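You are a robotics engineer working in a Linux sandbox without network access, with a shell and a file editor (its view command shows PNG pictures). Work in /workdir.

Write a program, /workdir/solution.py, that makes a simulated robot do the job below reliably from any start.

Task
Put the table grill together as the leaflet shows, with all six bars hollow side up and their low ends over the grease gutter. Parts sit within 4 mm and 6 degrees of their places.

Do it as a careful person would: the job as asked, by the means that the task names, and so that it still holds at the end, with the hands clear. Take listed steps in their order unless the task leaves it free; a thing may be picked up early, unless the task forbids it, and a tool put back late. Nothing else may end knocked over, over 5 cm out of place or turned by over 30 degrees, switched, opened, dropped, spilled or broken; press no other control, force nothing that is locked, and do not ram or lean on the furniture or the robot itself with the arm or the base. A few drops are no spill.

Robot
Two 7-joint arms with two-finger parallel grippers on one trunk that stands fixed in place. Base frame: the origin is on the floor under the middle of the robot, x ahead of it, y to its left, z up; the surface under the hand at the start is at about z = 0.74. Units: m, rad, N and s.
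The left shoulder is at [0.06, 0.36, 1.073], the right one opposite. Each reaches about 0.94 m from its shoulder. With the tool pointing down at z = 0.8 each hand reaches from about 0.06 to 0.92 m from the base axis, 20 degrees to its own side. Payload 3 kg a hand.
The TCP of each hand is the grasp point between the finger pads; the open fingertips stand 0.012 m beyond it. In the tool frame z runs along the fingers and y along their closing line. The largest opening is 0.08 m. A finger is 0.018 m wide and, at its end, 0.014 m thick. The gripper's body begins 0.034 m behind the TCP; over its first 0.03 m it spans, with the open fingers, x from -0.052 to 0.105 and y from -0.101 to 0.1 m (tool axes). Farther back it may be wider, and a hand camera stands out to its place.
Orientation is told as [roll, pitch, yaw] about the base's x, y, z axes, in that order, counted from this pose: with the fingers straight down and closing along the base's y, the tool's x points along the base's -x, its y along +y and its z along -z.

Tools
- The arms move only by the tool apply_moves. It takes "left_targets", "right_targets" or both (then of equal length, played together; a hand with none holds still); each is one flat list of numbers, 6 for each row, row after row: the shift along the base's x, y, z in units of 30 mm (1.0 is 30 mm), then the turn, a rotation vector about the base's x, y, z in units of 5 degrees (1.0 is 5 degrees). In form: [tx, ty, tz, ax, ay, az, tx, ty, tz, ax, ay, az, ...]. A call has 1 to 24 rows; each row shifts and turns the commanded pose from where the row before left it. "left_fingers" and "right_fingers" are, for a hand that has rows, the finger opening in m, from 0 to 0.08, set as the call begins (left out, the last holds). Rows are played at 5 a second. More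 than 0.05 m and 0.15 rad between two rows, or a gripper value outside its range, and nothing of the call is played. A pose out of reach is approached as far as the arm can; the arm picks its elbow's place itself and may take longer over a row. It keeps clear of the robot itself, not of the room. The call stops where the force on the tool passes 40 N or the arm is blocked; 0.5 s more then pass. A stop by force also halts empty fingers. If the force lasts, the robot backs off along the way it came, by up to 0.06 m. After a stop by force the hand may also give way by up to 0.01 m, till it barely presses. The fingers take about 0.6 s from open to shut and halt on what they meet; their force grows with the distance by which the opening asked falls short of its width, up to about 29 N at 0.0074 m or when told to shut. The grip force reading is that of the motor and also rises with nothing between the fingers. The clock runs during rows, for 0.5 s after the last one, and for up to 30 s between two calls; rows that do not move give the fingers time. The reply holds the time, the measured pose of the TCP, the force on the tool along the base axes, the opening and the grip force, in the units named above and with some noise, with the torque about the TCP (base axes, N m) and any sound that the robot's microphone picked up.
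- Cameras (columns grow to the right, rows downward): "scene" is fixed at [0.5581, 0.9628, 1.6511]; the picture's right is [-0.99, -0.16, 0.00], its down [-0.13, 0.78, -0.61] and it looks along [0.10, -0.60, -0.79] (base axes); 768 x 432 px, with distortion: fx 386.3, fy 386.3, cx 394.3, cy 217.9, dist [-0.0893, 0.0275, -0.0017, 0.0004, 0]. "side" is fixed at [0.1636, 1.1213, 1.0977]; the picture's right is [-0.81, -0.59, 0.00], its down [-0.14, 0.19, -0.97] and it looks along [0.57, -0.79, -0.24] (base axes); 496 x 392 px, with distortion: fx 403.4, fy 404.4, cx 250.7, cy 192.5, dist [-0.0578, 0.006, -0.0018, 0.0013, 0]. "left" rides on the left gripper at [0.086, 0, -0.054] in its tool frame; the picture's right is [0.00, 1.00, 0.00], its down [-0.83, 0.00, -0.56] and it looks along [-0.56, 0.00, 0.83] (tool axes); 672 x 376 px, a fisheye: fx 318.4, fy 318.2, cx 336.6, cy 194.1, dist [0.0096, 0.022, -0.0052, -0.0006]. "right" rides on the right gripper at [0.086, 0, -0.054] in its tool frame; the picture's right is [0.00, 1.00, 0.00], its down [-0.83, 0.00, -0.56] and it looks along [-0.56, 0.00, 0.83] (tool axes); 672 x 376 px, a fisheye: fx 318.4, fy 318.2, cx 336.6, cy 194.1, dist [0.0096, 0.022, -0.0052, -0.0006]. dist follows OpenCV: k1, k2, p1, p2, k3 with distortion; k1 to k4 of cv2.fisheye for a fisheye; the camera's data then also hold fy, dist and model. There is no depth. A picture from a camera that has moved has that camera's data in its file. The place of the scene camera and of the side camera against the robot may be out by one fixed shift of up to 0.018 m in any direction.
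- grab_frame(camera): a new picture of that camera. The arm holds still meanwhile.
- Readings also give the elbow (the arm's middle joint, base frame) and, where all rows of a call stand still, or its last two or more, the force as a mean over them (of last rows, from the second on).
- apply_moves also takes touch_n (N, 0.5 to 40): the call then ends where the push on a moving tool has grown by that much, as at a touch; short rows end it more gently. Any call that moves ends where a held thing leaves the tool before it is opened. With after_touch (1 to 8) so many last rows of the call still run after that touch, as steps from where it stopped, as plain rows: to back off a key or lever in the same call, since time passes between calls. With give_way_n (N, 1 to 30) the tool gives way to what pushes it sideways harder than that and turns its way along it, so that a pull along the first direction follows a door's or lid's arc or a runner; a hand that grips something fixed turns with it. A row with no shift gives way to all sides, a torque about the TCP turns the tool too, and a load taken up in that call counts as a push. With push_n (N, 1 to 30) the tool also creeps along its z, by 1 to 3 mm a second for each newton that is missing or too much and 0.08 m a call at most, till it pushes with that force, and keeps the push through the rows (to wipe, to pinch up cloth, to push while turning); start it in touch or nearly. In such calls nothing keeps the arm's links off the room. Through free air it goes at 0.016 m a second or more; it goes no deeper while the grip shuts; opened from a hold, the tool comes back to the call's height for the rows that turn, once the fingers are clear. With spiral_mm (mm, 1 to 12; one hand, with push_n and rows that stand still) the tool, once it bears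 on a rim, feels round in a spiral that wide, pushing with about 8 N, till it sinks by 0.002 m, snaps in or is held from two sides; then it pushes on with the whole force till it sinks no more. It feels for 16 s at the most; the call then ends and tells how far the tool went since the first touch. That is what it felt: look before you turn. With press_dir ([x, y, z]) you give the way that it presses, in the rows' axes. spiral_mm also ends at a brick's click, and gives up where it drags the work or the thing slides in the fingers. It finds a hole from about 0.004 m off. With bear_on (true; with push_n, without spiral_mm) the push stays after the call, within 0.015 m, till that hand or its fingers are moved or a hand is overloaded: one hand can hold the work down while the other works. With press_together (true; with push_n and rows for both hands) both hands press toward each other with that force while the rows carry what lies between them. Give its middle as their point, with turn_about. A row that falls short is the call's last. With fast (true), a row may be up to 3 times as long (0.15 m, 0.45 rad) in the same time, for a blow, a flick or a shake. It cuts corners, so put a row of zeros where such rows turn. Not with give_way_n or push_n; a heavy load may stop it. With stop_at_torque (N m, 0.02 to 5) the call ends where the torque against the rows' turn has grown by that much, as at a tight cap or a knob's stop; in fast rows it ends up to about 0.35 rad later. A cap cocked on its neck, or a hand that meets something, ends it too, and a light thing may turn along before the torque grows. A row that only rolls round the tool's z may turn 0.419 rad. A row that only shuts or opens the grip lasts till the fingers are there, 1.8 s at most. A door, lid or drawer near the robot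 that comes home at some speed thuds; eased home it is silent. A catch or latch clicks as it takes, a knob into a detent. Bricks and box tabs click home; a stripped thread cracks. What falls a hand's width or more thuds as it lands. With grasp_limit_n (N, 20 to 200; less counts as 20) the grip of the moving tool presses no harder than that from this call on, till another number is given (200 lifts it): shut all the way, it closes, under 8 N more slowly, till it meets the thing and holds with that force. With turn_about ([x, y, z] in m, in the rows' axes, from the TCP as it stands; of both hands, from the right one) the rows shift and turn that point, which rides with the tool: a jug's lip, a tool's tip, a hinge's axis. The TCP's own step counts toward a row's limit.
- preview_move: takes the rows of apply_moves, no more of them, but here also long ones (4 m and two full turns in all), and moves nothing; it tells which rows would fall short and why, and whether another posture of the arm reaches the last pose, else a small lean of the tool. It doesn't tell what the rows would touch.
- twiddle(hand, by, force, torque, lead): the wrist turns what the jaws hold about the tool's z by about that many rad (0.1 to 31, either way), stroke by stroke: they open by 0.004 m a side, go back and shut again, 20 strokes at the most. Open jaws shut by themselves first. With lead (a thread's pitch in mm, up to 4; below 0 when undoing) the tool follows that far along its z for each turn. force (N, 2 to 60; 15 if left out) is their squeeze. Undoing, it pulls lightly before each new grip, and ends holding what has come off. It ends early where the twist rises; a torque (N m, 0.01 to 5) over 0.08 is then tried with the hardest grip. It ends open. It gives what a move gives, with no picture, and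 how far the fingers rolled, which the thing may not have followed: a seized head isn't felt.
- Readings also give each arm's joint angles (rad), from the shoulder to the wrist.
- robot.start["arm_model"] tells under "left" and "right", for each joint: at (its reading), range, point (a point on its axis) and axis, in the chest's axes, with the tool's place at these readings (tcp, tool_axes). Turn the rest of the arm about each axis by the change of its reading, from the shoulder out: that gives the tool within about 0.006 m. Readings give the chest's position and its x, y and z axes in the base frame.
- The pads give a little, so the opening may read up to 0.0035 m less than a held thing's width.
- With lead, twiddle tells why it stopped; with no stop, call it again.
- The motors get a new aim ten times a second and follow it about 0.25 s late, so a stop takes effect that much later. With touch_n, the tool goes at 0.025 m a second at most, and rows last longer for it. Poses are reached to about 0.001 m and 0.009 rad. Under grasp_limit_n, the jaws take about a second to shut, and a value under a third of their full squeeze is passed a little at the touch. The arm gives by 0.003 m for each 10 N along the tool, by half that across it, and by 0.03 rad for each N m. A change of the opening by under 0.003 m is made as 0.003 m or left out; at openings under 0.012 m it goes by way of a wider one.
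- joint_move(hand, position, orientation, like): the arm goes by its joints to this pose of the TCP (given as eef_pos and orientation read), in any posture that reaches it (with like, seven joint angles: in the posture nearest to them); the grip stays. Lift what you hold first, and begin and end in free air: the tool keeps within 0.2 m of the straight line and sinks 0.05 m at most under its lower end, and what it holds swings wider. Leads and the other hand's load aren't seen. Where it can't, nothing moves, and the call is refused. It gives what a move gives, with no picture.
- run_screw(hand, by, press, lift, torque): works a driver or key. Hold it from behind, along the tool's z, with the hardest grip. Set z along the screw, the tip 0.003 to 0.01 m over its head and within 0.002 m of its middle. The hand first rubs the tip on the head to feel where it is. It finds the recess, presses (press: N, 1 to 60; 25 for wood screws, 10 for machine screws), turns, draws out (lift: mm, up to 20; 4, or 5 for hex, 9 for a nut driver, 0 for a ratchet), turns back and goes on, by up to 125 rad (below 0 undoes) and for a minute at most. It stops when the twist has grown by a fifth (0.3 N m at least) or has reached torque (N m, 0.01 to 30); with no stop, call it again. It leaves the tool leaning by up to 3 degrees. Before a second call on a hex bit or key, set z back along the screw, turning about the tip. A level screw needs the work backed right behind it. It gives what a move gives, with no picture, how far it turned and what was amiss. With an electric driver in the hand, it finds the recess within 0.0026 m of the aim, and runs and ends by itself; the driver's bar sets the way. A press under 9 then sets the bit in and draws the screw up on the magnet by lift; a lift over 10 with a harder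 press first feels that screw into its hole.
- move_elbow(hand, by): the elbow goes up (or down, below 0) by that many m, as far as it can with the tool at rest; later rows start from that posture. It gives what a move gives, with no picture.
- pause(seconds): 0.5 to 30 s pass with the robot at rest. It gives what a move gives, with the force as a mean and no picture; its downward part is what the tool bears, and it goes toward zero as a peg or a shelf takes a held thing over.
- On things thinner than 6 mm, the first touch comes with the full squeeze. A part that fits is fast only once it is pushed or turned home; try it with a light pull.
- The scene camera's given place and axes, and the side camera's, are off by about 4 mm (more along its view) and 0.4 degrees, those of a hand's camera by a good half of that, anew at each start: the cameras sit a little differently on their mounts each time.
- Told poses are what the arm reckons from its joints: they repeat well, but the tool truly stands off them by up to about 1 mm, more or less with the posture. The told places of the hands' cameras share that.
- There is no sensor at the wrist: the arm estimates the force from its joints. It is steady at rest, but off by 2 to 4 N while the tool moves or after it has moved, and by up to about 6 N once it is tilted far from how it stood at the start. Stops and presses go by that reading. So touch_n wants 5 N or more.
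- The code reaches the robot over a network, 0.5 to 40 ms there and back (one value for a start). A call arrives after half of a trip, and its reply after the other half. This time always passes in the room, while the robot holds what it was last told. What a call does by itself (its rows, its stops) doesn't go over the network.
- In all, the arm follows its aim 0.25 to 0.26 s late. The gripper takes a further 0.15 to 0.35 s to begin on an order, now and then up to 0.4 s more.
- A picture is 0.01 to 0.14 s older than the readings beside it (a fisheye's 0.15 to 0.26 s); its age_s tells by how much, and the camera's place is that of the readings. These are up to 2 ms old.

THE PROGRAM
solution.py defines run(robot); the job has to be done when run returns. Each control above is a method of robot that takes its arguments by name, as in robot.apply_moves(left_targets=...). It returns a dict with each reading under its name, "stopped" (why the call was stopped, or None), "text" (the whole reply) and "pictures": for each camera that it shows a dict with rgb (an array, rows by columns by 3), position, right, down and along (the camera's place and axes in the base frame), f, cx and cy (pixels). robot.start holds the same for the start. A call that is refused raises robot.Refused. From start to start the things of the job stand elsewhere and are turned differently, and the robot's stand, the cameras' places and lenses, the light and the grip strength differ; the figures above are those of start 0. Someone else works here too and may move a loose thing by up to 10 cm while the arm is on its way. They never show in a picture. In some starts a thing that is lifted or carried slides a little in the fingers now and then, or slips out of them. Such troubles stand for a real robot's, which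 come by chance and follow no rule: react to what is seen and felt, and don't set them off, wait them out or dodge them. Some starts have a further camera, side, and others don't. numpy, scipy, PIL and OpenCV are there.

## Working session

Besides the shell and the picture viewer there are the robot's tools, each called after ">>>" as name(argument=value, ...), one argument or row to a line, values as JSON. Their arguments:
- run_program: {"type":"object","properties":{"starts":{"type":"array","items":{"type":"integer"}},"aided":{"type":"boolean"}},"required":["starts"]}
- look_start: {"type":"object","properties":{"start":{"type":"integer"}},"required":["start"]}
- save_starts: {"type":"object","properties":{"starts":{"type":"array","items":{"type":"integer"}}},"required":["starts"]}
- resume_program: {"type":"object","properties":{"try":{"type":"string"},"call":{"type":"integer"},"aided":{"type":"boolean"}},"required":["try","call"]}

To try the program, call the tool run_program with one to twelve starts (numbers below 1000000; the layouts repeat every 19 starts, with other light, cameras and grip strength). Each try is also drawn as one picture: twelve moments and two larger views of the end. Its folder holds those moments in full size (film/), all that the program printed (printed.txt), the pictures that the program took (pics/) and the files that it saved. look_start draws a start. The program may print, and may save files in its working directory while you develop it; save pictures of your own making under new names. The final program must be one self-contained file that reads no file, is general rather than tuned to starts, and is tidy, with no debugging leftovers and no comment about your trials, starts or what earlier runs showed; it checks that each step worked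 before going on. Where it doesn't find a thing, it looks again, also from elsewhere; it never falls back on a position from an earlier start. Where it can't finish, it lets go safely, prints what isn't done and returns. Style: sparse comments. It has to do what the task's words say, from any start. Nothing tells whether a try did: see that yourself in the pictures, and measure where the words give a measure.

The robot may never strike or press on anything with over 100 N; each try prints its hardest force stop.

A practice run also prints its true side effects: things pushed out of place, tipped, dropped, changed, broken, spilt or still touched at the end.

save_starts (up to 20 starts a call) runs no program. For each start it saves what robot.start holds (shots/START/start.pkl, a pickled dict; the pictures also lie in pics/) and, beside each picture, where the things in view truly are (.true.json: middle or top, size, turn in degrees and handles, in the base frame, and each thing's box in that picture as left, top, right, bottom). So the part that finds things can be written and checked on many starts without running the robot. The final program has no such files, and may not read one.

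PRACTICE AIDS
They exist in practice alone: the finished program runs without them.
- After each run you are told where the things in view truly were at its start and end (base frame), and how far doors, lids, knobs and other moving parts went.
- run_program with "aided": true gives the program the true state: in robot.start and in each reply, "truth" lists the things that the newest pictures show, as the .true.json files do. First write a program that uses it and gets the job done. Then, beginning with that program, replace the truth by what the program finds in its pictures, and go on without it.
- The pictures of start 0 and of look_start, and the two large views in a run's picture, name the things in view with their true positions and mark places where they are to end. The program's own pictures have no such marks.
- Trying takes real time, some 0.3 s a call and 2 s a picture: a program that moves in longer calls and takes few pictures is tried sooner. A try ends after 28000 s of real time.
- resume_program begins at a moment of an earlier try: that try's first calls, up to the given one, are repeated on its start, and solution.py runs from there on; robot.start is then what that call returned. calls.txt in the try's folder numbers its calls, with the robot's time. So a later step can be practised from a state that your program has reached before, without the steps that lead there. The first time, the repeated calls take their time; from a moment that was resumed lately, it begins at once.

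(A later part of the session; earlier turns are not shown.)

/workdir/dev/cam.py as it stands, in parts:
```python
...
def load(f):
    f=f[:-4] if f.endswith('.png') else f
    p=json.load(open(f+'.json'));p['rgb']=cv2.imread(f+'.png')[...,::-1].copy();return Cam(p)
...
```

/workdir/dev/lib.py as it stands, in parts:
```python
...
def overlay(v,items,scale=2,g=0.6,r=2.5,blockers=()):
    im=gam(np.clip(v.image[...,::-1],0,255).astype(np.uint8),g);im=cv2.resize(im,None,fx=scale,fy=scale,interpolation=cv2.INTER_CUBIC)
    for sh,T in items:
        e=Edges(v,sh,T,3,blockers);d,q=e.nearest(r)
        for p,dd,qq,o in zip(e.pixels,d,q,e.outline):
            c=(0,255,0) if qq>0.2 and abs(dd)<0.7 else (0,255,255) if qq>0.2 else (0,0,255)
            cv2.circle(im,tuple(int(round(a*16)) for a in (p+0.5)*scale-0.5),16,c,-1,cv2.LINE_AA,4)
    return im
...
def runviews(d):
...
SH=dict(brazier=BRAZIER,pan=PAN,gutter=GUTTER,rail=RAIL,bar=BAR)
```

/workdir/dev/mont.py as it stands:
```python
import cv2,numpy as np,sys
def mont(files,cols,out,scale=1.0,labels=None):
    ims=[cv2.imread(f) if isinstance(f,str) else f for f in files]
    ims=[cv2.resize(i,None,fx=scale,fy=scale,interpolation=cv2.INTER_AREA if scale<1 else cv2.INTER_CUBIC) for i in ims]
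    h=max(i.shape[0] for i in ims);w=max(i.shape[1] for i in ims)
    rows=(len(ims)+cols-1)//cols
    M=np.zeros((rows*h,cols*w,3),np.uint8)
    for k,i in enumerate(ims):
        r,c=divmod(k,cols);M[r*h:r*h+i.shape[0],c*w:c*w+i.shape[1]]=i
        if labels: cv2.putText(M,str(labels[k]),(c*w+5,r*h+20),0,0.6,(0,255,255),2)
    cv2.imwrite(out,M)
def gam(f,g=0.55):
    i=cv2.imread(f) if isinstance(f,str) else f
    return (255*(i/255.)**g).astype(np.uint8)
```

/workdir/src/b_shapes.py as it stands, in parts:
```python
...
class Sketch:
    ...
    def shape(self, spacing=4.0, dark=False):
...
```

```bash
cd /workdir; grep -v 'fit brazier v\|fit barset\|fit railset' runs/011_start1/trace.txt | head -120 | cut -c1-150
```

```text
survey  call 0 t 0 cpu 1
       play 4 left ok None miss [0.6 0.  0.8] [ 0.1  0.  -0. ] F [-0.7 -0.4 -1.5] w 80.1
       play 6 left ok None miss [-0.3 -0.6  0.7] [ 0.  0. -0.] F [ 0.4  1.6 -1.7] w 80.1
       play 9 right ok None miss [-0.1  0.   1. ] [-0.1  0.  -0.2] F [-0.2 -0.1 -0.5] w 80.1
       play 11 right ok None miss [0.2 0.  1. ] [-0.  -0.1 -0.3] F [ 1.4 -1.  -0.1] w 80.1
     fit pan v [2, 3, 4, 5] d [-0.4  2.8 -1. ] [-0. -0. -0.] sup 0.79 0.77 n 500 err [0.2 0.2 0.3 0.  0.  0.1]
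     fit pan v [2, 3, 4, 5] d [ 2.5 -4.   0. ] [0.  0.  2.3] sup 0.54 0.56 n 457 err [0.4 0.2 0.4 0.  0.  0.2]
     fit pan v [2, 3, 4, 5] d [ 1.3  0.2 -0. ] [ 0.  -0.  -0.1] sup 0.29 0.06 n 320 err [0.4 0.2 0.5 0.  0.  0.2]
     fit pan v [2, 3, 4, 5] d [ 1.8 -3.3  0.1] [-0.  -0.   0.1] sup 0.33 0.33 n 275 err [0.3 0.5 0.5 0.  0.  0.3]
     fit pan v [2, 3, 4, 5] d [ 2.2 -5.  -0.4] [-0.   0.   0.1] sup 0.31 0.31 n 335 err [0.2 0.4 0.5 0.  0.  0.2]
     fit gutter v [2, 3, 4, 5] d [ 0.1  2.8 -0.3] [ 0. -0. -0.] sup 0.57 0.57 n 163 err [0.7 0.5 0.5 0.  0.  0.3]
     fit gutter v [2, 3, 4, 5] d [-2.9  0.7 -1.9] [-0.  -0.   1.1] sup 0.81 0.67 n 412 err [0.2 0.1 0.2 0.  0.  0.1]
     fit gutter v [2, 3, 4, 5] d [ 0.3 -2.7 -0.4] [-0.  0. -0.] sup 0.54 0.54 n 191 err [0.5 0.5 0.5 0.  0.  0.3]
     fit gutter v [2, 3, 4, 5] d [ 0.7  2.7 -0.3] [ 0. -0. -0.] sup 0.53 0.53 n 179 err [1.  0.5 0.5 0.  0.  0.3]
     fit gutter v [2, 3, 4, 5] d [-4.9 -2.7 -0.4] [-0.  0.  0.] sup 0.49 0.49 n 202 err [1.1 0.5 0.5 0.  0.  0.3]
arrange  call 12 t 27 cpu 13
pick right gutter [108.5  -0.   17. ] [127.3 127.3   0. ] berth(None None [686.    1.5 740. ] [  0.   0. 180.]) call 12 t 28 cpu 14
       play 13 right ok None miss [-0.2 -0.   1.2] [0.1 0.2 0. ] F [-0.5  0.5  0.5] w 11.2
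     fit gutter+ v [6] d [-0.3 -1.3 -0.8] [ 0.  -0.   0.2] sup 0.80 0.80 n 130 err [0.3 0.2 0.5 0.1 0.1 0.1]
       play 16 right ok 7.0 miss [-0.2 -0.2 -0.1] [-0.2  0.2  0.2] F [-0.5 -0.4  1. ] w 11.2
     fit gutter+ v [6, 7] d [1.3 0.4 1. ] [ 0.  0. -0.] sup 0.69 0.53 n 229 err [0.1 0.1 0.2 0.1 0.1 0.1]
       play 19 right ok 7.0 miss [-0.4 -0.  -1.4] [ 0.2 -0.3  0.2] F [-1.7 -0.5  3.8] w 11.2
       play 20 right ok None miss [-0.7 -0.8 -0.9] [ 0.1 -0.4 -0.2] F [-0.3 -0.5  4.1] w 2.6
       play 21 right ok None miss [0.2 0.8 1.3] [-0.1 -0.1 -0.3] F [ 0.1 -1.  -0.9] w 2.6
place right gutter berth(None None [686.    1.5 740. ] [  0.   0. 180.]) call 21 t 48 cpu 14
     fit gutter v [8] d [-0.  -0.4 -0.4] [ 0.3 -0.3  0.1] sup 0.87 0.87 n 70 err [0.5 0.2 0.4 0.2 0.4 0.3]
     fit brazier+ v [8] d [-1.1 -0.1  0.5] [-0.   0.  -0.2] sup 0.92 0.92 n 142 err [0.6 0.6 0.5 0.1 0.1 0.1]
       play 25 right ok 7.0 miss [0.  0.4 0.6] [-0.1  0.  -0.2] F [-1.4 -1.  -0.2] w 2.6
     fit gutter v [9] d [-0.1 -2.3 -2.6] [ 2.1 -0.2 -0. ] sup 0.86 0.86 n 72 err [0.5 0.2 0.4 0.2 0.4 0.3]
       play 28 right ok 7.0 miss [-0.1  0.1  0.7] [0.1 0.1 0.1] F [-0.2 -1.1 -0.7] w 2.6
     fit gutter v [10] d [0.2 1.4 1.6] [-1.8  0.  -0.1] sup 0.83 0.83 n 70 err [0.5 0.3 0.5 0.2 0.5 0.3]
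let_go right gutter berth(None None [686.    1.5 740. ] [  0.   0. 180.]) call 29 t 68 cpu 15
       play 30 right ok None miss [-0.1  0.1  0.4] [0.  0.  0.1] F [-0.1 -1.4  0. ] w 10.7
arrange  call 31 t 70 cpu 15
pick left coal pan [ 21.9 -53.5  22.8] [179.3  -0.   15.7] berth(brazier 0 [ 0.  0. 24.] [0. 0. 0.]) call 31 t 70 cpu 15
       play 33 left ok None miss [ 0.8 -0.5 -0.4] [ 0.1 -0.2  0.1] F [ 2.9  0.2 -0.8] w 12.2
     fit pan+ v [11] d [-1.4  1.7 -3.7] [ 0.  -0.  -0.2] sup 0.85 0.85 n 160 err [0.1 0.1 0.3 0.1 0.1 0.1]
       play 36 left ok 7.0 miss [ 0.5 -1.   0.2] [-0.  -0.1 -0.2] F [ 2.4  1.2 -0.8] w 12.2
     fit pan+ v [11, 12] d [-0.4 -0.2 -0.1] [ 0.1 -0.1 -0.1] sup 0.82 0.73 n 268 err [0.1 0.1 0.1 0.1 0.1 0.1]
       play 39 left ok 7.0 miss [ 0.5  0.3 -0.5] [-0.2 -0.1 -0.2] F [ 0.4  0.6 -1.1] w 12.2
       play 40 left ok None miss [ 0.4  0.2 -0.4] [-0.1 -0.1 -0.1] F [ 0.3  0.1 -1.4] w 3.1
place left coal pan berth(brazier 0 [ 0.  0. 24.] [0. 0. 0.]) call 41 t 88 cpu 15
     fit pan v [13] d [ 1.3 -0.1  2.9] [0.1 0.7 0. ] sup 0.93 0.93 n 62 err [0.1 0.1 1.2 0.6 0.4 0.1]
     fit brazier+ v [13] d [ 2.1 -0.4  0.1] [ 0.  0. -0.] sup 1.00 1.00 n 90 err [0.2 0.2 0.4 0.1 0.1 0.1]
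       play 45 left ok 7.0 miss [-0.1  0.3  0.4] [-0.  -0.2  0.3] F [ 1.2 -0.3 -2.6] w 3.1
     fit pan v [14] d [ 0.1 -0.1  0.4] [-0.1 -0.8  0.1] sup 0.88 0.88 n 61 err [0.1 0.1 1.3 0.7 0.4 0.1]
     fit brazier+ v [13, 14] d [-0.3 -0.2 -0.1] [-0.  -0.   0.1] sup 0.63 0.94 n 261 err [0.2 0.2 0.3 0.1 0.1 0.1]
       play 48 left ok 7.0 miss [ 0.  -0.2 -0.7] [-0.   0.1 -0.1] F [ 0.9 -0.3  0.4] w 3.1
     fit pan v [15] d [0.3 0.2 0.2] [ 0.1 -0.1  0.1] sup 0.87 0.87 n 61 err [0.1 0.1 1.3 0.7 0.4 0.1]
     fit brazier+ v [14, 15] d [-0.  0. -0.] [-0. -0. -0.] sup 0.78 0.93 n 111 err [0.2 0.2 0.3 0.1 0.1 0.1]
let_go left coal pan berth(brazier 0 [ 0.  0. 24.] [0. 0. 0.]) call 49 t 106 cpu 16
       play 50 left ok None miss [ 0.5 -3.  -0.9] [-0.2 -0.1  0.1] F [ 2.  -5.1  0.7] w 11.2
       play 51 left ok None miss [-0.6  3.5  1.3] [ 0.2  0.1 -0.2] F [ 0.1  0.4 -2.1] w 12.0
inspect left ['coal pan'] call 51 t 109 cpu 16
     fit brazier+ v [16] d [ 0.1 -0.5  0.3] [ 0.  -0.   0.1] sup 0.97 0.97 n 256 err [0.1 0.1 0.2 0.1 0.1 0.1]
     fit pan v [16] d [-0.   0.3 -0.2] [-0.  0.  0.] sup 0.99 0.99 n 138 err [0.1 0.1 0.2 0.  0.  0.1]
  => error coal pan 0 [-0.   0.3 -0.2] [-0.  0.  0.]
pick left rail [-0.  0. 30.] [  0. 180.   0.] berth(brazier 1 [  0. -60.  62.] [  0.   0. 180.]) call 53 t 111 cpu 16
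       play 54 left ok None miss [ 0.3 -0.   0.1] [ 0.2 -0.1  0.3] F [ 0.7  0.7 -1. ] w 17.9
     fit rail stand+ v [17] d [-0.6 -0.5 -0.1] [0.1 0.  0.1] sup 0.95 0.95 n 354 err [0.1 0.1 0.2 0.1 0.1 0. ]
       play 57 left ok 7.0 miss [ 0.  -0.1 -0.4] [0.2 0.2 0.2] F [-0.7  0.4 -0.6] w 17.9
     fit rail stand+ v [17, 18] d [0.1 0.3 0.2] [ 0.1  0.  -0. ] sup 0.88 0.77 n 551 err [0.1 0.1 0.1 0.1 0.1 0. ]
     fit rail v [17, 18] d [ 0.5 -0.1  0.7] [-0.2  0.2  0. ] sup 0.97 0.94 n 286 err [0.3 0.4 0.3 0.6 0.2 0. ]
       play 60 left ok 7.0 miss [-0.3 -0.2 -0.2] [ 0.  -0.1  0.2] F [ 2.2  0.4 -0.8] w 17.9
       play 61 left ok None miss [-0.3 -0.3 -0.3] [-0.1 -0.2  0.1] F [ 2.1  1.6 -1. ] w 6.0
place left rail berth(brazier 1 [  0. -60.  62.] [  0.   0. 180.]) call 62 t 125 cpu 16
     fit rail v [19] d [ 1.6 -0.  -0.2] [ 0.1 -1.1 -0.1] sup 0.99 0.99 n 61 err [0.3 0.1 0.4 0.6 0.5 0.1]
     fit brazier+ v [19] d [-0.8 -0.5 -0.4] [-0.  0. -0.] sup 0.96 0.96 n 229 err [0.2 0.1 0.2 0.1 0.1 0.1]
       play 66 left ok 7.0 miss [0.1 0.6 0.5] [-0.1  0.1  0. ] F [ 2.1  0.5 -6.1] w 6.0
     fit rail v [20] d [ 0.3 -0.2  0.5] [-0.2 -0.5 -0.1] sup 0.97 0.97 n 61 err [0.3 0.1 0.5 0.6 0.6 0.1]
     fit brazier+ v [19, 20] d [0.2 0.3 0.4] [0. 0. 0.] sup 0.91 0.91 n 448 err [0.1 0.1 0.1 0.1 0.1 0. ]
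       play 69 left ok 7.0 miss [-0.2 -0.1 -0.6] [-0.1 -0.3 -0. ] F [-0.5  0.9 -2.1] w 6.0
     fit rail v [21] d [0.2 0.3 0.7] [ 0.3 -1.8  0.1] sup 0.94 0.94 n 62 err [0.2 0.1 0.5 0.6 0.8 0.1]
     fit brazier+ v [20, 21] d [-0.   0.1  0.1] [-0.   0.1  0. ] sup 0.91 0.91 n 314 err [0.1 0.1 0.1 0.1 0.1 0. ]
let_go left rail berth(brazier 1 [  0. -60.  62.] [  0.   0. 180.]) call 70 t 142 cpu 17
       play 71 left ok None miss [-0.   0.  -0.3] [-0.1 -0.3 -0. ] F [ 0.7  0.6 -1.3] w 17.9
inspect left ['rail'] call 72 t 145 cpu 17
     fit brazier+ v [22] d [0.4 0.4 0.6] [0.  0.  0.1] sup 0.95 0.95 n 433 err [0.1 0.1 0.2 0.1 0.1 0. ]
     fit rail v [22] d [-0.4  0.2  0. ] [0.1 0.  0.2] sup 0.95 0.95 n 181 err [0.3 0.3 0.3 0.4 0.  0.1]
  => error rail 1 [ 0.4 -0.2  0. ] [-0.1 -0.   0.2]
pick left rail [-0.  0. 30.] [  0. 180.   0.] berth(brazier 0 [ 0. 60. 70.] [  0.   0. 180.]) call 74 t 147 cpu 17
       play 75 left ok None miss [ 0.1 -0.2 -0.1] [ 0.3  0.2 -0.1] F [-1.5 -1.2 -3.5] w 17.9
     fit rail stand+ v [23] d [ 0.3 -0.1 -0. ] [-0.  -0.  -0.1] sup 0.96 0.96 n 301 err [0.1 0.1 0.3 0.1 0.1 0. ]
       play 78 left ok 7.0 miss [ 0.2 -0.   0.2] [ 0.1 -0.1 -0.3] F [ 2.4 -0.6 -1.8] w 17.9
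     fit rail stand+ v [23, 24] d [-0.   0.1 -0.1] [-0.1 -0.1 -0. ] sup 0.94 0.91 n 475 err [0.1 0.1 0.1 0.1 0.1 0. ]
     fit rail v [23, 24] d [0.4 0.  0.7] [-0.   0.   0.1] sup 0.99 0.99 n 286 err [0.3 0.4 0.3 0.5 0.2 0. ]
       play 81 left ok 7.0 miss [-0.2  0.2 -0. ] [-0.  -0.   0.3] F [ 0.9  0.1 -1. ] w 17.9
       play 82 left ok None miss [-0.   0.2 -0. ] [-0.  -0.2  0.2] F [ 0.4 -0.6  1.5] w 6.0
place left rail berth(brazier 0 [ 0. 60. 70.] [  0.   0. 180.]) call 83 t 160 cpu 18
     fit rail v [25] d [ 2.3 -0.5  0.4] [-0.7 -1.7 -0. ] sup 0.99 0.99 n 63 err [0.3 0.1 0.5 0.7 0.6 0.1]
     fit brazier+ v [25] d [ 0.  -0.9 -0.7] [ 0.   0.1 -0.2] sup 0.96 0.96 n 288 err [0.2 0.1 0.1 0.1 0.1 0.1]
       play 87 left ok 7.0 miss [ 0.3  0.8 -0.7] [0.1 0.3 0.1] F [ 0.  -0.3 -4.5] w 6.0
     fit rail v [26] d [-0.6  0.2  0.5] [ 0.3 -0.4 -0.1] sup 0.92 0.92 n 62 err [0.2 0.1 0.5 0.6 0.7 0.1]
     fit brazier+ v [25, 26] d [0.2 0.1 0. ] [ 0. -0.  0.] sup 0.96 0.96 n 524 err [0.1 0.1 0.1 0.1 0.  0.1]
       play 90 left ok 7.0 miss [-0.7  0.2 -1.1] [ 0.1 -0.7  0.2] F [-0.3  0.  -2.2] w 6.0
     fit rail v [27] d [ 0.7 -0.3  0.4] [ 0.2 -1.8 -0. ] sup 0.97 0.97 n 61 err [0.2 0.1 0.6 0.6 0.8 0.1]
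     fit brazier+ v [26, 27] d [0.2 0.2 0.2] [-0.  -0.1  0.1] sup 0.90 0.91 n 366 err [0.1 0.1 0.1 0.1 0.1 0.1]
let_go left rail berth(brazier 0 [ 0. 60. 70.] [  0.   0. 180.]) call 91 t 179 cpu 18
       play 92 left ok None miss [-0.2 -0.2  0.6] [ 0.   0.2 -0.1] F [ 0.5 -0.7 -0.8] w 17.9
inspect left ['rail', 'rail'] call 93 t 181 cpu 18
     fit brazier+ v [28] d [ 0.5 -0.  -0.7] [-0. -0.  0.] sup 0.97 0.97 n 472 err [0.1 0.1 0.2 0.1 0.1 0. ]
     fit rail v [28] d [-0.5  0.2  0. ] [ 0.  -0.   0.1] sup 0.99 0.99 n 148 err [0.2 0.1 0.3 0.2 0.  0.1]
     fit rail v [28] d [-0.2  0.   0. ] [ 0.  -0.   0.1] sup 0.97 0.97 n 153 err [0.3 0.2 0.3 0.2 0.  0.1]
  => error rail 0 [ 0.5 -0.2  0. ] [-0.   0.   0.1]
  => error rail 1 [ 0.6 -0.2  0. ] [-0.1 -0.   0.2]
pick left gutter [-36.   12.5  19. ] [  0. 180.   0.] berth(brazier 0 [  0.  -99.5  58. ] [  0.   0. 180.]) call 95 t 184 cpu 19
       play 97 left ok None miss [ 0.3 -0.7  1.6] [-0.2  0.1 -0.3] F [ 0.4 -0.6 -1.7] w 10.9
     fit gutter+ v [29] d [-2.3  3.4 -1.1] [-0.  0.  0.] sup 0.90 0.90 n 102 err [0.5 0.1 0.7 0.1 0.1 0.1]
       play 100 left ok 7.0 miss [-0.2 -0.4  0.5] [ 0.1 -0.  -0.1] F [ 0.3 -0.5 -1.6] w 10.9
     fit gutter+ v [29, 30] d [ 2.9  1.1 -1.2] [ 0.  -0.  -0.3] sup 0.76 0.80 n 173 err [0.1 0.1 0.3 0.1 0.1 0.1]
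       play 103 left ok 7.0 miss [ 0.4 -0.5  0.8] [0.1 0.  0.1] F [ 1.  -0.4 -0.7] w 10.9
       play 104 left ok None miss [ 0.4 -0.3  0.5] [0.1 0.  0.1] F [ 1.7 -0.8 -0.5] w 2.6
place left gutter berth(brazier 0 [  0.  -99.5  58. ] [  0.   0. 180.]) call 105 t 203 cpu 19
     fit gutter v [31] d [ 1.  -0.3  0.4] [-0.9  2.   0.1] sup 0.74 0.74 n 45 err [0.1 0.1 0.7 1.6 0.3 0.1]
     fit brazier+ v [31] d [-1.2  0.6 -0. ] [ 0.  0. -0.] sup 0.95 0.95 n 318 err [0.1 0.2 0.2 0.1 0.1 0.1]
       play 109 left ok None miss [ 1.1 -0.9  0.4] [ 0.   0.  -0.1] F [ 0.3  1.2 -1.4] w 2.6
       play 110 left ok 7.0 miss [ 0.9 -0.2  0.6] [ 0.   0.  -0.1] F [ 0.9  0.3 -1.5] w 2.6
     fit gutter v [32] d [ 1.5  0.1 -0.1] [-0.3  0.2 -0.1] sup 0.76 0.76 n 46 err [0.1 0.1 0.6 1.4 0.4 0.1]
     fit brazier+ v [31, 32] d [-0.  -0.1  0.3] [-0.1 -0.1 -0. ] sup 0.78 0.91 n 577 err [0.1 0.1 0.1 0.  0.  0. ]
       play 113 left ok 7.0 miss [ 0.  -0.3 -0.5] [ 0.2 -0.  -0.1] F [-0.2  0.6  0.5] w 2.6
```

```bash
cd /workdir; grep -n '^[a-z!]\|=>' runs/011_start2/trace.txt | head -75 | cut -c1-130
```

```text
1:survey  call 0 t 0 cpu 1
31:arrange  call 12 t 27 cpu 13
32:drag left [-35. -81.  57.] [  0. 180.   0.] [726.1 203.7 739.1] [ -0.   -0.  -93.2] call 12 t 29 cpu 15
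45:arrange  call 25 t 54 cpu 15
46:pick left coal pan [21.9 53.5 22.8] [179.3  -0.   15.7] berth(brazier 0 [ 0.  0. 24.] [  0.   0. 180.]) call 25 t 55 cpu 15
53:place left coal pan berth(brazier 0 [ 0.  0. 24.] [  0.   0. 180.]) call 34 t 68 cpu 16
62:let_go left coal pan berth(brazier 0 [ 0.  0. 24.] [  0.   0. 180.]) call 43 t 90 cpu 16
65:inspect left ['coal pan'] call 45 t 94 cpu 16
68:  => error coal pan 0 [ 0.  -1.6  0.1] [ 0.  -0.  -0.1]
69:pick left rail [ 0. -0. 30.] [180.  -0.   0.] berth(brazier 0 [ 0. 60. 70.] [  0.   0. 180.]) call 47 t 97 cpu 16
78:place left rail berth(brazier 0 [ 0. 60. 70.] [  0.   0. 180.]) call 56 t 111 cpu 17
89:let_go left rail berth(brazier 0 [ 0. 60. 70.] [  0.   0. 180.]) call 65 t 133 cpu 17
91:inspect left ['rail'] call 67 t 136 cpu 17
94:  => error rail 0 [ 0.  -0.1  0. ] [0. 0. 0.]
95:pick left rail [-12.   0.  30.] [180.  -0.   0.] berth(brazier 1 [  0. -60.  62.] [  0.   0. 180.]) call 69 t 138 cpu 18
103:place left rail berth(brazier 1 [  0. -60.  62.] [  0.   0. 180.]) call 78 t 153 cpu 18
112:let_go left rail berth(brazier 1 [  0. -60.  62.] [  0.   0. 180.]) call 86 t 175 cpu 19
114:inspect left ['rail', 'rail'] call 88 t 179 cpu 19
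118:  => error rail 0 [-0.1 -0.3  0.1] [-0.4 -0.   0. ]
119:  => error rail 1 [-0.3 -0.5  0. ] [-0.2  0.  -0.1]
120:pick right gutter [-36.   12.5  19. ] [  0. 180.   0.] berth(brazier 0 [  0.  -99.5  58. ] [  0.   0. 180.]) call 90 t 181 cpu
127:place right gutter berth(brazier 0 [  0.  -99.5  58. ] [  0.   0. 180.]) call 100 t 200 cpu 19
136:let_go right gutter berth(brazier 0 [  0.  -99.5  58. ] [  0.   0. 180.]) call 108 t 217 cpu 20
138:inspect right ['gutter'] call 110 t 220 cpu 20
141:  => error gutter 0 [-0.6  2.2 -0. ] [-0.  -0.  -0.5]
142:pick left bar [26.1 -0.  19.3] [-179.3    0.    15.7] berth(brazier 2 [-18.  -12.   98.4] [  3.   3. -90.]) call 112 t 222 cpu
150:place left bar berth(brazier 2 [-18.  -12.   98.4] [  3.   3. -90.]) call 122 t 243 cpu 21
159:let_go left bar berth(brazier 2 [-18.  -12.   98.4] [  3.   3. -90.]) call 130 t 257 cpu 22
161:inspect left ['bar'] call 132 t 261 cpu 22
164:  => error bar 2 [-0.4  0.1 -0.1] [-0.  0. -0.]
165:pick left bar [38.1 -0.  19.3] [-179.3    0.    15.7] berth(brazier 1 [-54.  -12.   98.4] [  3.   3. -90.]) call 134 t 263 cpu
173:place left bar berth(brazier 1 [-54.  -12.   98.4] [  3.   3. -90.]) call 143 t 278 cpu 23
182:let_go left bar berth(brazier 1 [-54.  -12.   98.4] [  3.   3. -90.]) call 151 t 291 cpu 25
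184:inspect left ['bar', 'bar'] call 153 t 293 cpu 25
188:  => error bar 2 [-0.4  0.1 -0.1] [ 0. -0. -0.]
189:  => error bar 1 [ 0.4  0.2 -0.1] [-0.  0. -0.]
190:pick right bar [38.1 -0.  19.3] [-179.3    0.    15.7] berth(brazier 3 [ 18.  -12.   98.4] [  3.   3. -90.]) call 155 t 296 cp
198:place right bar berth(brazier 3 [ 18.  -12.   98.4] [  3.   3. -90.]) call 165 t 311 cpu 25
207:let_go right bar berth(brazier 3 [ 18.  -12.   98.4] [  3.   3. -90.]) call 173 t 325 cpu 27
209:inspect right ['bar', 'bar', 'bar'] call 175 t 328 cpu 27
214:  => error bar 2 [ 0.1  0.2 -0.2] [-0.  -0.  -0.1]
215:  => error bar 1 [ 0.6  0.3 -0.1] [-0.  0. -0.]
216:  => error bar 3 [ 0.1 -0.  -0.1] [ 0.  -0.  -0.1]
217:pick right bar [26.1 -0.  19.3] [-179.3    0.    15.7] berth(brazier 4 [ 54.  -12.   98.4] [  3.   3. -90.]) call 177 t 330 cp
225:place right bar berth(brazier 4 [ 54.  -12.   98.4] [  3.   3. -90.]) call 186 t 344 cpu 28
234:let_go right bar berth(brazier 4 [ 54.  -12.   98.4] [  3.   3. -90.]) call 194 t 358 cpu 29
236:inspect right ['bar', 'bar', 'bar', 'bar'] call 196 t 361 cpu 29
242:  => error bar 2 [ 0.1  0.1 -0.2] [-0.  -0.  -0.1]
243:  => error bar 1 [ 0.6  0.3 -0.1] [-0.   0.  -0.1]
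244:  => error bar 4 [ 0.4 -0.1 -0.1] [ 0.   0.  -0.1]
245:  => error bar 3 [ 0.1  0.1 -0.1] [-0.  -0.  -0.1]
246:pick right bar [24.  -0.  19.5] [180.  -0.   0.] berth(brazier 5 [ 90.  -12.   98.4] [  3.   3. -90.]) call 198 t 363 cpu 30
254:place right bar berth(brazier 5 [ 90.  -12.   98.4] [  3.   3. -90.]) call 207 t 377 cpu 30
263:let_go right bar berth(brazier 5 [ 90.  -12.   98.4] [  3.   3. -90.]) call 215 t 391 cpu 31
265:inspect right ['bar', 'bar', 'bar', 'bar', 'bar'] call 217 t 396 cpu 31
272:  => error bar 2 [ 0.2  0.2 -0.2] [-0.  -0.  -0.1]
273:  => error bar 1 [ 0.7  0.4 -0. ] [-0.   0.  -0.1]
274:  => error bar 5 [ 0.2 -0.1 -0.1] [ 0.  0. -0.]
275:  => error bar 4 [-0.1 -0.1 -0.2] [ 0.   0.  -0.1]
276:  => error bar 3 [ 0.   0.  -0.2] [-0.  -0.  -0.1]
277:pick left bar [40.1 -0.  18.8] [-177.3    0.    31.3] berth(brazier 0 [-90.  -12.   98.4] [  3.   3. -90.]) call 219 t 398 cpu
285:place left bar berth(brazier 0 [-90.  -12.   98.4] [  3.   3. -90.]) call 229 t 415 cpu 32
300:let_go left bar berth(brazier 0 [-90.  -12.   98.4] [  3.   3. -90.]) call 243 t 439 cpu 35
302:inspect left ['bar', 'bar', 'bar', 'bar', 'bar', 'bar'] call 245 t 442 cpu 35
312:!! Trouble the bar does not sit in its place
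313:  => error bar 2 [-0.1  0.3 -0.2] [-0.  -0.  -0.1]
314:  => error bar 1 [ 0.6  0.5 -0.1] [-0.   0.  -0.1]
315:  => error bar 5 [-0.2 -0.3  0. ] [ 0.   0.  -0.1]
316:  => error bar 4 [-0.2 -0.1 -0.3] [ 0.   0.  -0.1]
317:  => error bar 3 [-0.2  0.1 -0.2] [ 0.  -0.  -0.1]
318:pick left bar [24.  -0.  19.5] [180.  -0.   0.] berth(brazier 0 [-90.  -12.   98.4] [  3.   3. -90.]) call 249 t 447 cpu 36
328:!! Trouble the fingers did not get round the bar
329:pick left bar [24.  -0.  19.5] [180.  -0.   0.] berth(brazier 0 [-90.  -12.   98.4] [  3.   3. -90.]) call 257 t 459 cpu 37
339:!! Trouble the fingers did not get round the bar
340:pick left bar [24.  -0.  19.5] [180.  -0.   0.] berth(brazier 0 [-90.  -12.   98.4] [  3.   3. -90.]) call 265 t 471 cpu 38
```

```bash
cd /workdir; sed -n 277,328p runs/011_start2/trace.txt | cut -c1-150; grep -n '^[a-z!]\|=>' runs/011_start1/trace.txt | tail -22| cut -c1-130
```

```text
pick left bar [40.1 -0.  18.8] [-177.3    0.    31.3] berth(brazier 0 [-90.  -12.   98.4] [  3.   3. -90.]) call 219 t 398 cpu 32
       play 221 left ok None miss [0.3 0.  0.3] [-0.  -0.1 -0.1] F [-0.4  0.6  0.3] w 27.4
     fit bar stand+ v [63] d [-0.6 -0.3 -0.9] [ 0.  -0.   0.1] sup 1.00 1.00 n 73 err [0.3 0.1 0.5 0.1 0.1 0.1]
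       play 224 left ok 7.0 miss [0.1 0.1 1.1] [-0.1 -0.  -0.1] F [-0.2  0.   0.5] w 27.4
     fit bar stand+ v [63, 64] d [-0.  -0.3  0. ] [-0.  -0.  -0.1] sup 0.98 0.94 n 119 err [0.2 0.1 0.2 0.1 0.1 0.1]
     fit bar v [63, 64] d [ 0.1 -0.1  0. ] [-0.4 -0.1 -0. ] sup 0.95 0.96 n 165 err [0.2 0.2 0.2 0.7 0.1 0.1]
       play 227 left ok 7.0 miss [0.6 0.2 0.5] [-0.   0.3 -0.1] F [-0.3  0.5 -1.1] w 27.4
       play 228 left ok None miss [0.4 0.1 0.3] [-0.   0.2 -0.1] F [-0.5  0.4 -0.6] w 23.5
place left bar berth(brazier 0 [-90.  -12.   98.4] [  3.   3. -90.]) call 229 t 415 cpu 32
     fit bar v [65] d [-0.6  0.1  0.9] [ 0.3  0.4 -0.1] sup 0.84 0.84 n 43 err [0.2 0.1 0.2 0.6 0.1 0.2]
     fit brazier+ v [65] d [-0.6 -0.   0. ] [-0.1  0.2  0.1] sup 0.88 0.88 n 516 err [0.1 0.1 0.1 0.1 0.1 0. ]
       play 233 left ok 7.0 miss [ 0.1 -0.1 -0.2] [ 0.1 -0.2  0.2] F [-0.9  0.  -1.4] w 23.5
     fit bar v [66] d [0.2 0.4 0. ] [ 0.1 -0.1 -0. ] sup 0.95 0.95 n 43 err [0.2 0.1 0.2 0.5 0.1 0.2]
     fit brazier+ v [65, 66] d [-0.2 -1.   0.2] [0.1 0.1 0.1] sup 0.75 0.75 n 911 err [0.1 0.1 0.1 0.  0.  0. ]
       play 236 left ok 7.0 miss [-0.1 -0.6  0.1] [ 0.  -0.1 -0.1] F [ 1.  -1.  -0.6] w 23.6
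     fit bar v [67] d [-3.7  0.2 -0.3] [ 0.1 -0.2 -0.1] sup 0.83 0.83 n 41 err [0.2 0.1 0.2 0.6 0.1 0.2]
     fit brazier+ v [66, 67] d [-0.4 -0.1  0.4] [0.  0.1 0.1] sup 0.73 0.74 n 756 err [0.1 0.1 0.  0.  0.  0.1]
       play 239 left ok 7.0 miss [ 0.5 -0.3 -0. ] [-0.  -0.1  0.2] F [ 0.  -0.4 -1.1] w 23.5
     fit bar v [68] d [-0.1 -0.1  0.1] [-0.1 -0.   0.1] sup 0.89 0.89 n 41 err [0.2 0.1 0.2 0.6 0.1 0.2]
     fit brazier+ v [67, 68] d [0. 0. 0.] [ 0.  0. -0.] sup 0.75 0.76 n 743 err [0.1 0.1 0.  0.  0.  0. ]
       play 242 left ok 7.0 miss [ 0.3 -0.4 -0. ] [-0.1  0.   0.1] F [-0.1 -0.5 -1. ] w 23.5
     fit bar v [69] d [ 0.  -0.2  0.1] [-0.   0.2 -0.1] sup 0.88 0.88 n 41 err [0.2 0.1 0.2 0.6 0.1 0.2]
     fit brazier+ v [68, 69] d [-0.1  0.  -0.1] [ 0.  0. -0.] sup 0.74 0.76 n 777 err [0.1 0.1 0.  0.  0.  0. ]
let_go left bar berth(brazier 0 [-90.  -12.   98.4] [  3.   3. -90.]) call 243 t 439 cpu 35
       play 244 left ok None miss [ 0.2 -0.3 -0.1] [-0.1 -0.1  0.1] F [-0.4 -0.2 -0.1] w 26.5
inspect left ['bar', 'bar', 'bar', 'bar', 'bar', 'bar'] call 245 t 442 cpu 35
     fit brazier+ v [70] d [-0.2 -0.6 -1. ] [-0.  -0.  -0.1] sup 0.89 0.89 n 710 err [0.1 0.1 0.2 0.1 0.1 0. ]
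     fit bar v [70] d [ 0.3 -0.1 -0. ] [ 0.  0. -0.] sup 0.95 0.95 n 96 err [0.2 0.1 0.3 0.  0.  0.1]
     fit bar v [70] d [ 0.1 -0.  -0.1] [ 0. -0. -0.] sup 0.92 0.92 n 106 err [0.2 0.1 0.3 0.  0.  0.1]
     fit bar v [70] d [ 5.9 -0.5  0.2] [ 0. -0. -0.] sup 0.89 0.89 n 106 err [0.2 0.2 0.3 0.  0.  0.1]
     fit bar v [70] d [0.3 0.2 0.1] [-0.  0. -0.] sup 0.77 0.77 n 106 err [0.2 0.2 0.3 0.  0.  0.1]
     fit bar v [70] d [ 0.1 -0.  -0. ] [-0.  0.  0.] sup 0.93 0.93 n 106 err [0.2 0.1 0.3 0.  0.  0.1]
     fit bar v [70] d [ 0.2 -0.  -0.1] [-0. -0. -0.] sup 0.93 0.93 n 96 err [0.2 0.1 0.3 0.  0.  0.1]
     fit brazier+ v [70, 71] d [-0.   0.1  0.3] [-0.1 -0.1 -0. ] sup 0.82 0.70 n 1406 err [0.1 0.1 0.1 0.1 0.1 0. ]
     fit bar v [70, 71] d [ 0.1 -0.2  0.1] [0. 0. 0.] sup 0.84 0.76 n 212 err [0.2 0.1 0.2 0.  0.  0.1]
!! Trouble the bar does not sit in its place
  => error bar 2 [-0.1  0.3 -0.2] [-0.  -0.  -0.1]
  => error bar 1 [ 0.6  0.5 -0.1] [-0.   0.  -0.1]
  => error bar 5 [-0.2 -0.3  0. ] [ 0.   0.  -0.1]
  => error bar 4 [-0.2 -0.1 -0.3] [ 0.   0.  -0.1]
  => error bar 3 [-0.2  0.1 -0.2] [ 0.  -0.  -0.1]
pick left bar [24.  -0.  19.5] [180.  -0.   0.] berth(brazier 0 [-90.  -12.   98.4] [  3.   3. -90.]) call 249 t 447 cpu 36
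       play 250 left ok None miss [-0.3  0.   0.1] [-0.   0.   0.2] F [-1.1 -0.8  0.5] w 26.5
     fit brazier+ v [72] d [ 0.9  0.1 -0.2] [0. 0. 0.] sup 0.89 0.89 n 669 err [0.1 0.1 0.1 0.1 0.1 0. ]
       play 253 left ok 7.0 miss [ 0.1 -0.6  0.5] [-0.   0.3 -0.1] F [-1.1 -0.1  0. ] w 26.5
     fit brazier+ v [72, 73] d [-0.3 -0.1  0.7] [-0.1  0.1 -0.1] sup 0.81 0.71 n 1117 err [0.1 0.1 0.1 0.  0.  0. ]
     fit bar v [72, 73] d [ 0.  -0.1 -0.6] [-0.1 -0.1 -0.1] sup 0.85 0.86 n 173 err [0.1 0.2 0.3 0.9 0.2 0.1]
       stopped 256 stopped in row 3 (left hand): the force on the tool changed by as much as was asked; the commanded pose now lies on the row's line,
       play 256 left STOP 7.0 miss [-1.6  0.5 -9.2] [0.2 0.1 0.2] F [-0.5 -0.4  2.9] w 26.5
       stopped 257 stopped in row 2 (left hand): the force on the tool changed by as much as was asked; the commanded pose now lies on the row's line,
       play 257 left STOP 7.0 miss [-1.9  0.5 -8.8] [ 0.5 -0.3  0.3] F [-1.4  0.1  3. ] w 26.5
!! Trouble the fingers did not get round the bar
167:pick right bar [76.1 -0.  18.8] [-177.3    0.    31.3] berth(brazier 4 [ 54.  -12.   98.4] [ 3. -3. 90.]) call 139 t 275 cpu 2
175:place right bar berth(brazier 4 [ 54.  -12.   98.4] [ 3. -3. 90.]) call 149 t 291 cpu 23
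184:let_go right bar berth(brazier 4 [ 54.  -12.   98.4] [ 3. -3. 90.]) call 157 t 306 cpu 24
186:inspect right ['bar', 'bar'] call 159 t 308 cpu 24
190:  => error bar 3 [-0.3 -0.3  0. ] [ 0.   0.  -0.1]
191:  => error bar 4 [ 0.9 -0.2  0. ] [ 0.  0. -0.]
192:pick right bar [40.1 -0.  18.8] [-177.3    0.    31.3] berth(brazier 5 [ 90.  -12.   98.4] [ 3. -3. 90.]) call 161 t 310 cpu 2
200:place right bar berth(brazier 5 [ 90.  -12.   98.4] [ 3. -3. 90.]) call 170 t 324 cpu 25
209:let_go right bar berth(brazier 5 [ 90.  -12.   98.4] [ 3. -3. 90.]) call 178 t 338 cpu 26
211:inspect right ['bar', 'bar', 'bar'] call 180 t 341 cpu 26
216:  => error bar 3 [-1.  -0.3 -0. ] [ 0.   0.  -0.1]
217:  => error bar 5 [-0.2 -0.4  0. ] [ 0. -0. -0.]
218:  => error bar 4 [ 0.8 -0.3  0.1] [ 0.   0.  -0.1]
219:pick left bar [78.  -0.  17.9] [-173.9    0.    46.6] berth(brazier 2 [-18.  -12.   98.4] [  3.   3. -90.]) call 182 t 343 cpu
227:place left bar berth(brazier 2 [-18.  -12.   98.4] [  3.   3. -90.]) call 192 t 361 cpu 27
236:let_go left bar berth(brazier 2 [-18.  -12.   98.4] [  3.   3. -90.]) call 200 t 377 cpu 29
238:inspect left ['bar', 'bar', 'bar', 'bar'] call 202 t 380 cpu 29
244:  => error bar 3 [-1.1 -0.4 -0. ] [ 0.   0.  -0.1]
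245:  => error bar 2 [-0.9 -0.2 -0.1] [ 0.  0. -0.]
246:  => error bar 5 [-0.2 -0.5  0.1] [ 0.  -0.  -0.1]
247:  => error bar 4 [ 0.5 -0.3  0. ] [ 0.   0.  -0.1]
248:finish  call 204 t 383 cpu 29
```

View /workdir/runs/011_start1/film.png

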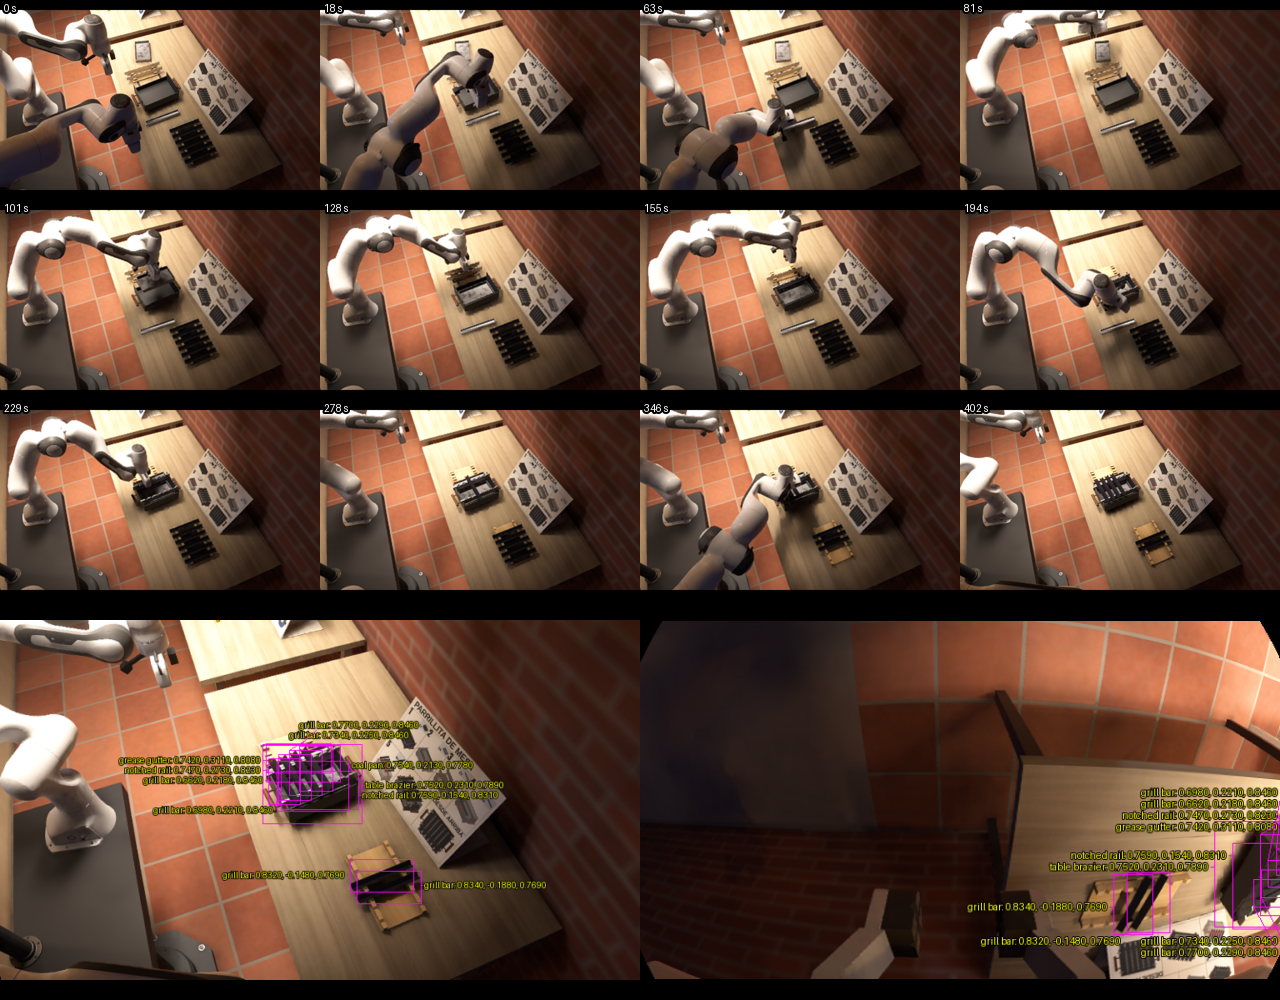

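```bash
cd /workdir/dev; python3 - <<'P'
import json
for r in ('011_start1','011_start2'):
    s=json.load(open(f'/workdir/runs/{r}/snaps.json'));print(s[0]['front'],[[round(x*1000,1) for x in m] for m in s[0]['mounts']])
P
cat > crop.py <<'E'
from lib import *
# crop.py RUN x0 y0 x1 y1 scale views...
V=runviews(sys.argv[1]);x0,y0,x1,y1,sc=map(int,sys.argv[2:7]);ims=[];lab=[]
for a in sys.argv[7:]:
    i=int(a.rstrip('o'))
    items=[(SH[f['shape']],np.array(f['pose'])) for f in V.fits if f['views'][-1]==i and f['shape'] in SH and f['shape']!='brazier'] if a.endswith('o') else []
    ims.append(overlay(V[i],items,sc,0.5)[y0*sc:y1*sc,x0*sc:x1*sc]);lab.append(a)
mont(ims,max(1,1900//ims[0].shape[1]),'m1.png',1,lab)
E
OMP_NUM_THREADS=1 python3 crop.py 011_start2 260 0 420 376 3 65 66 67 69 65o 66o 67o 69o
```

```text
[0.5160000000000001, 0.0] [[-0.6, 1.5, 3.6, -0.5, -0.1, 1.1], [1.2, 0.6, 2.7, -0.4, -0.6, -2.4]]
[0.5160000000000001, 0.0] [[-0.5, 0.4, 1.2, -1.0, 0.4, 2.1], [-0.5, 1.0, -1.7, 0.2, -0.5, -1.0]]
```

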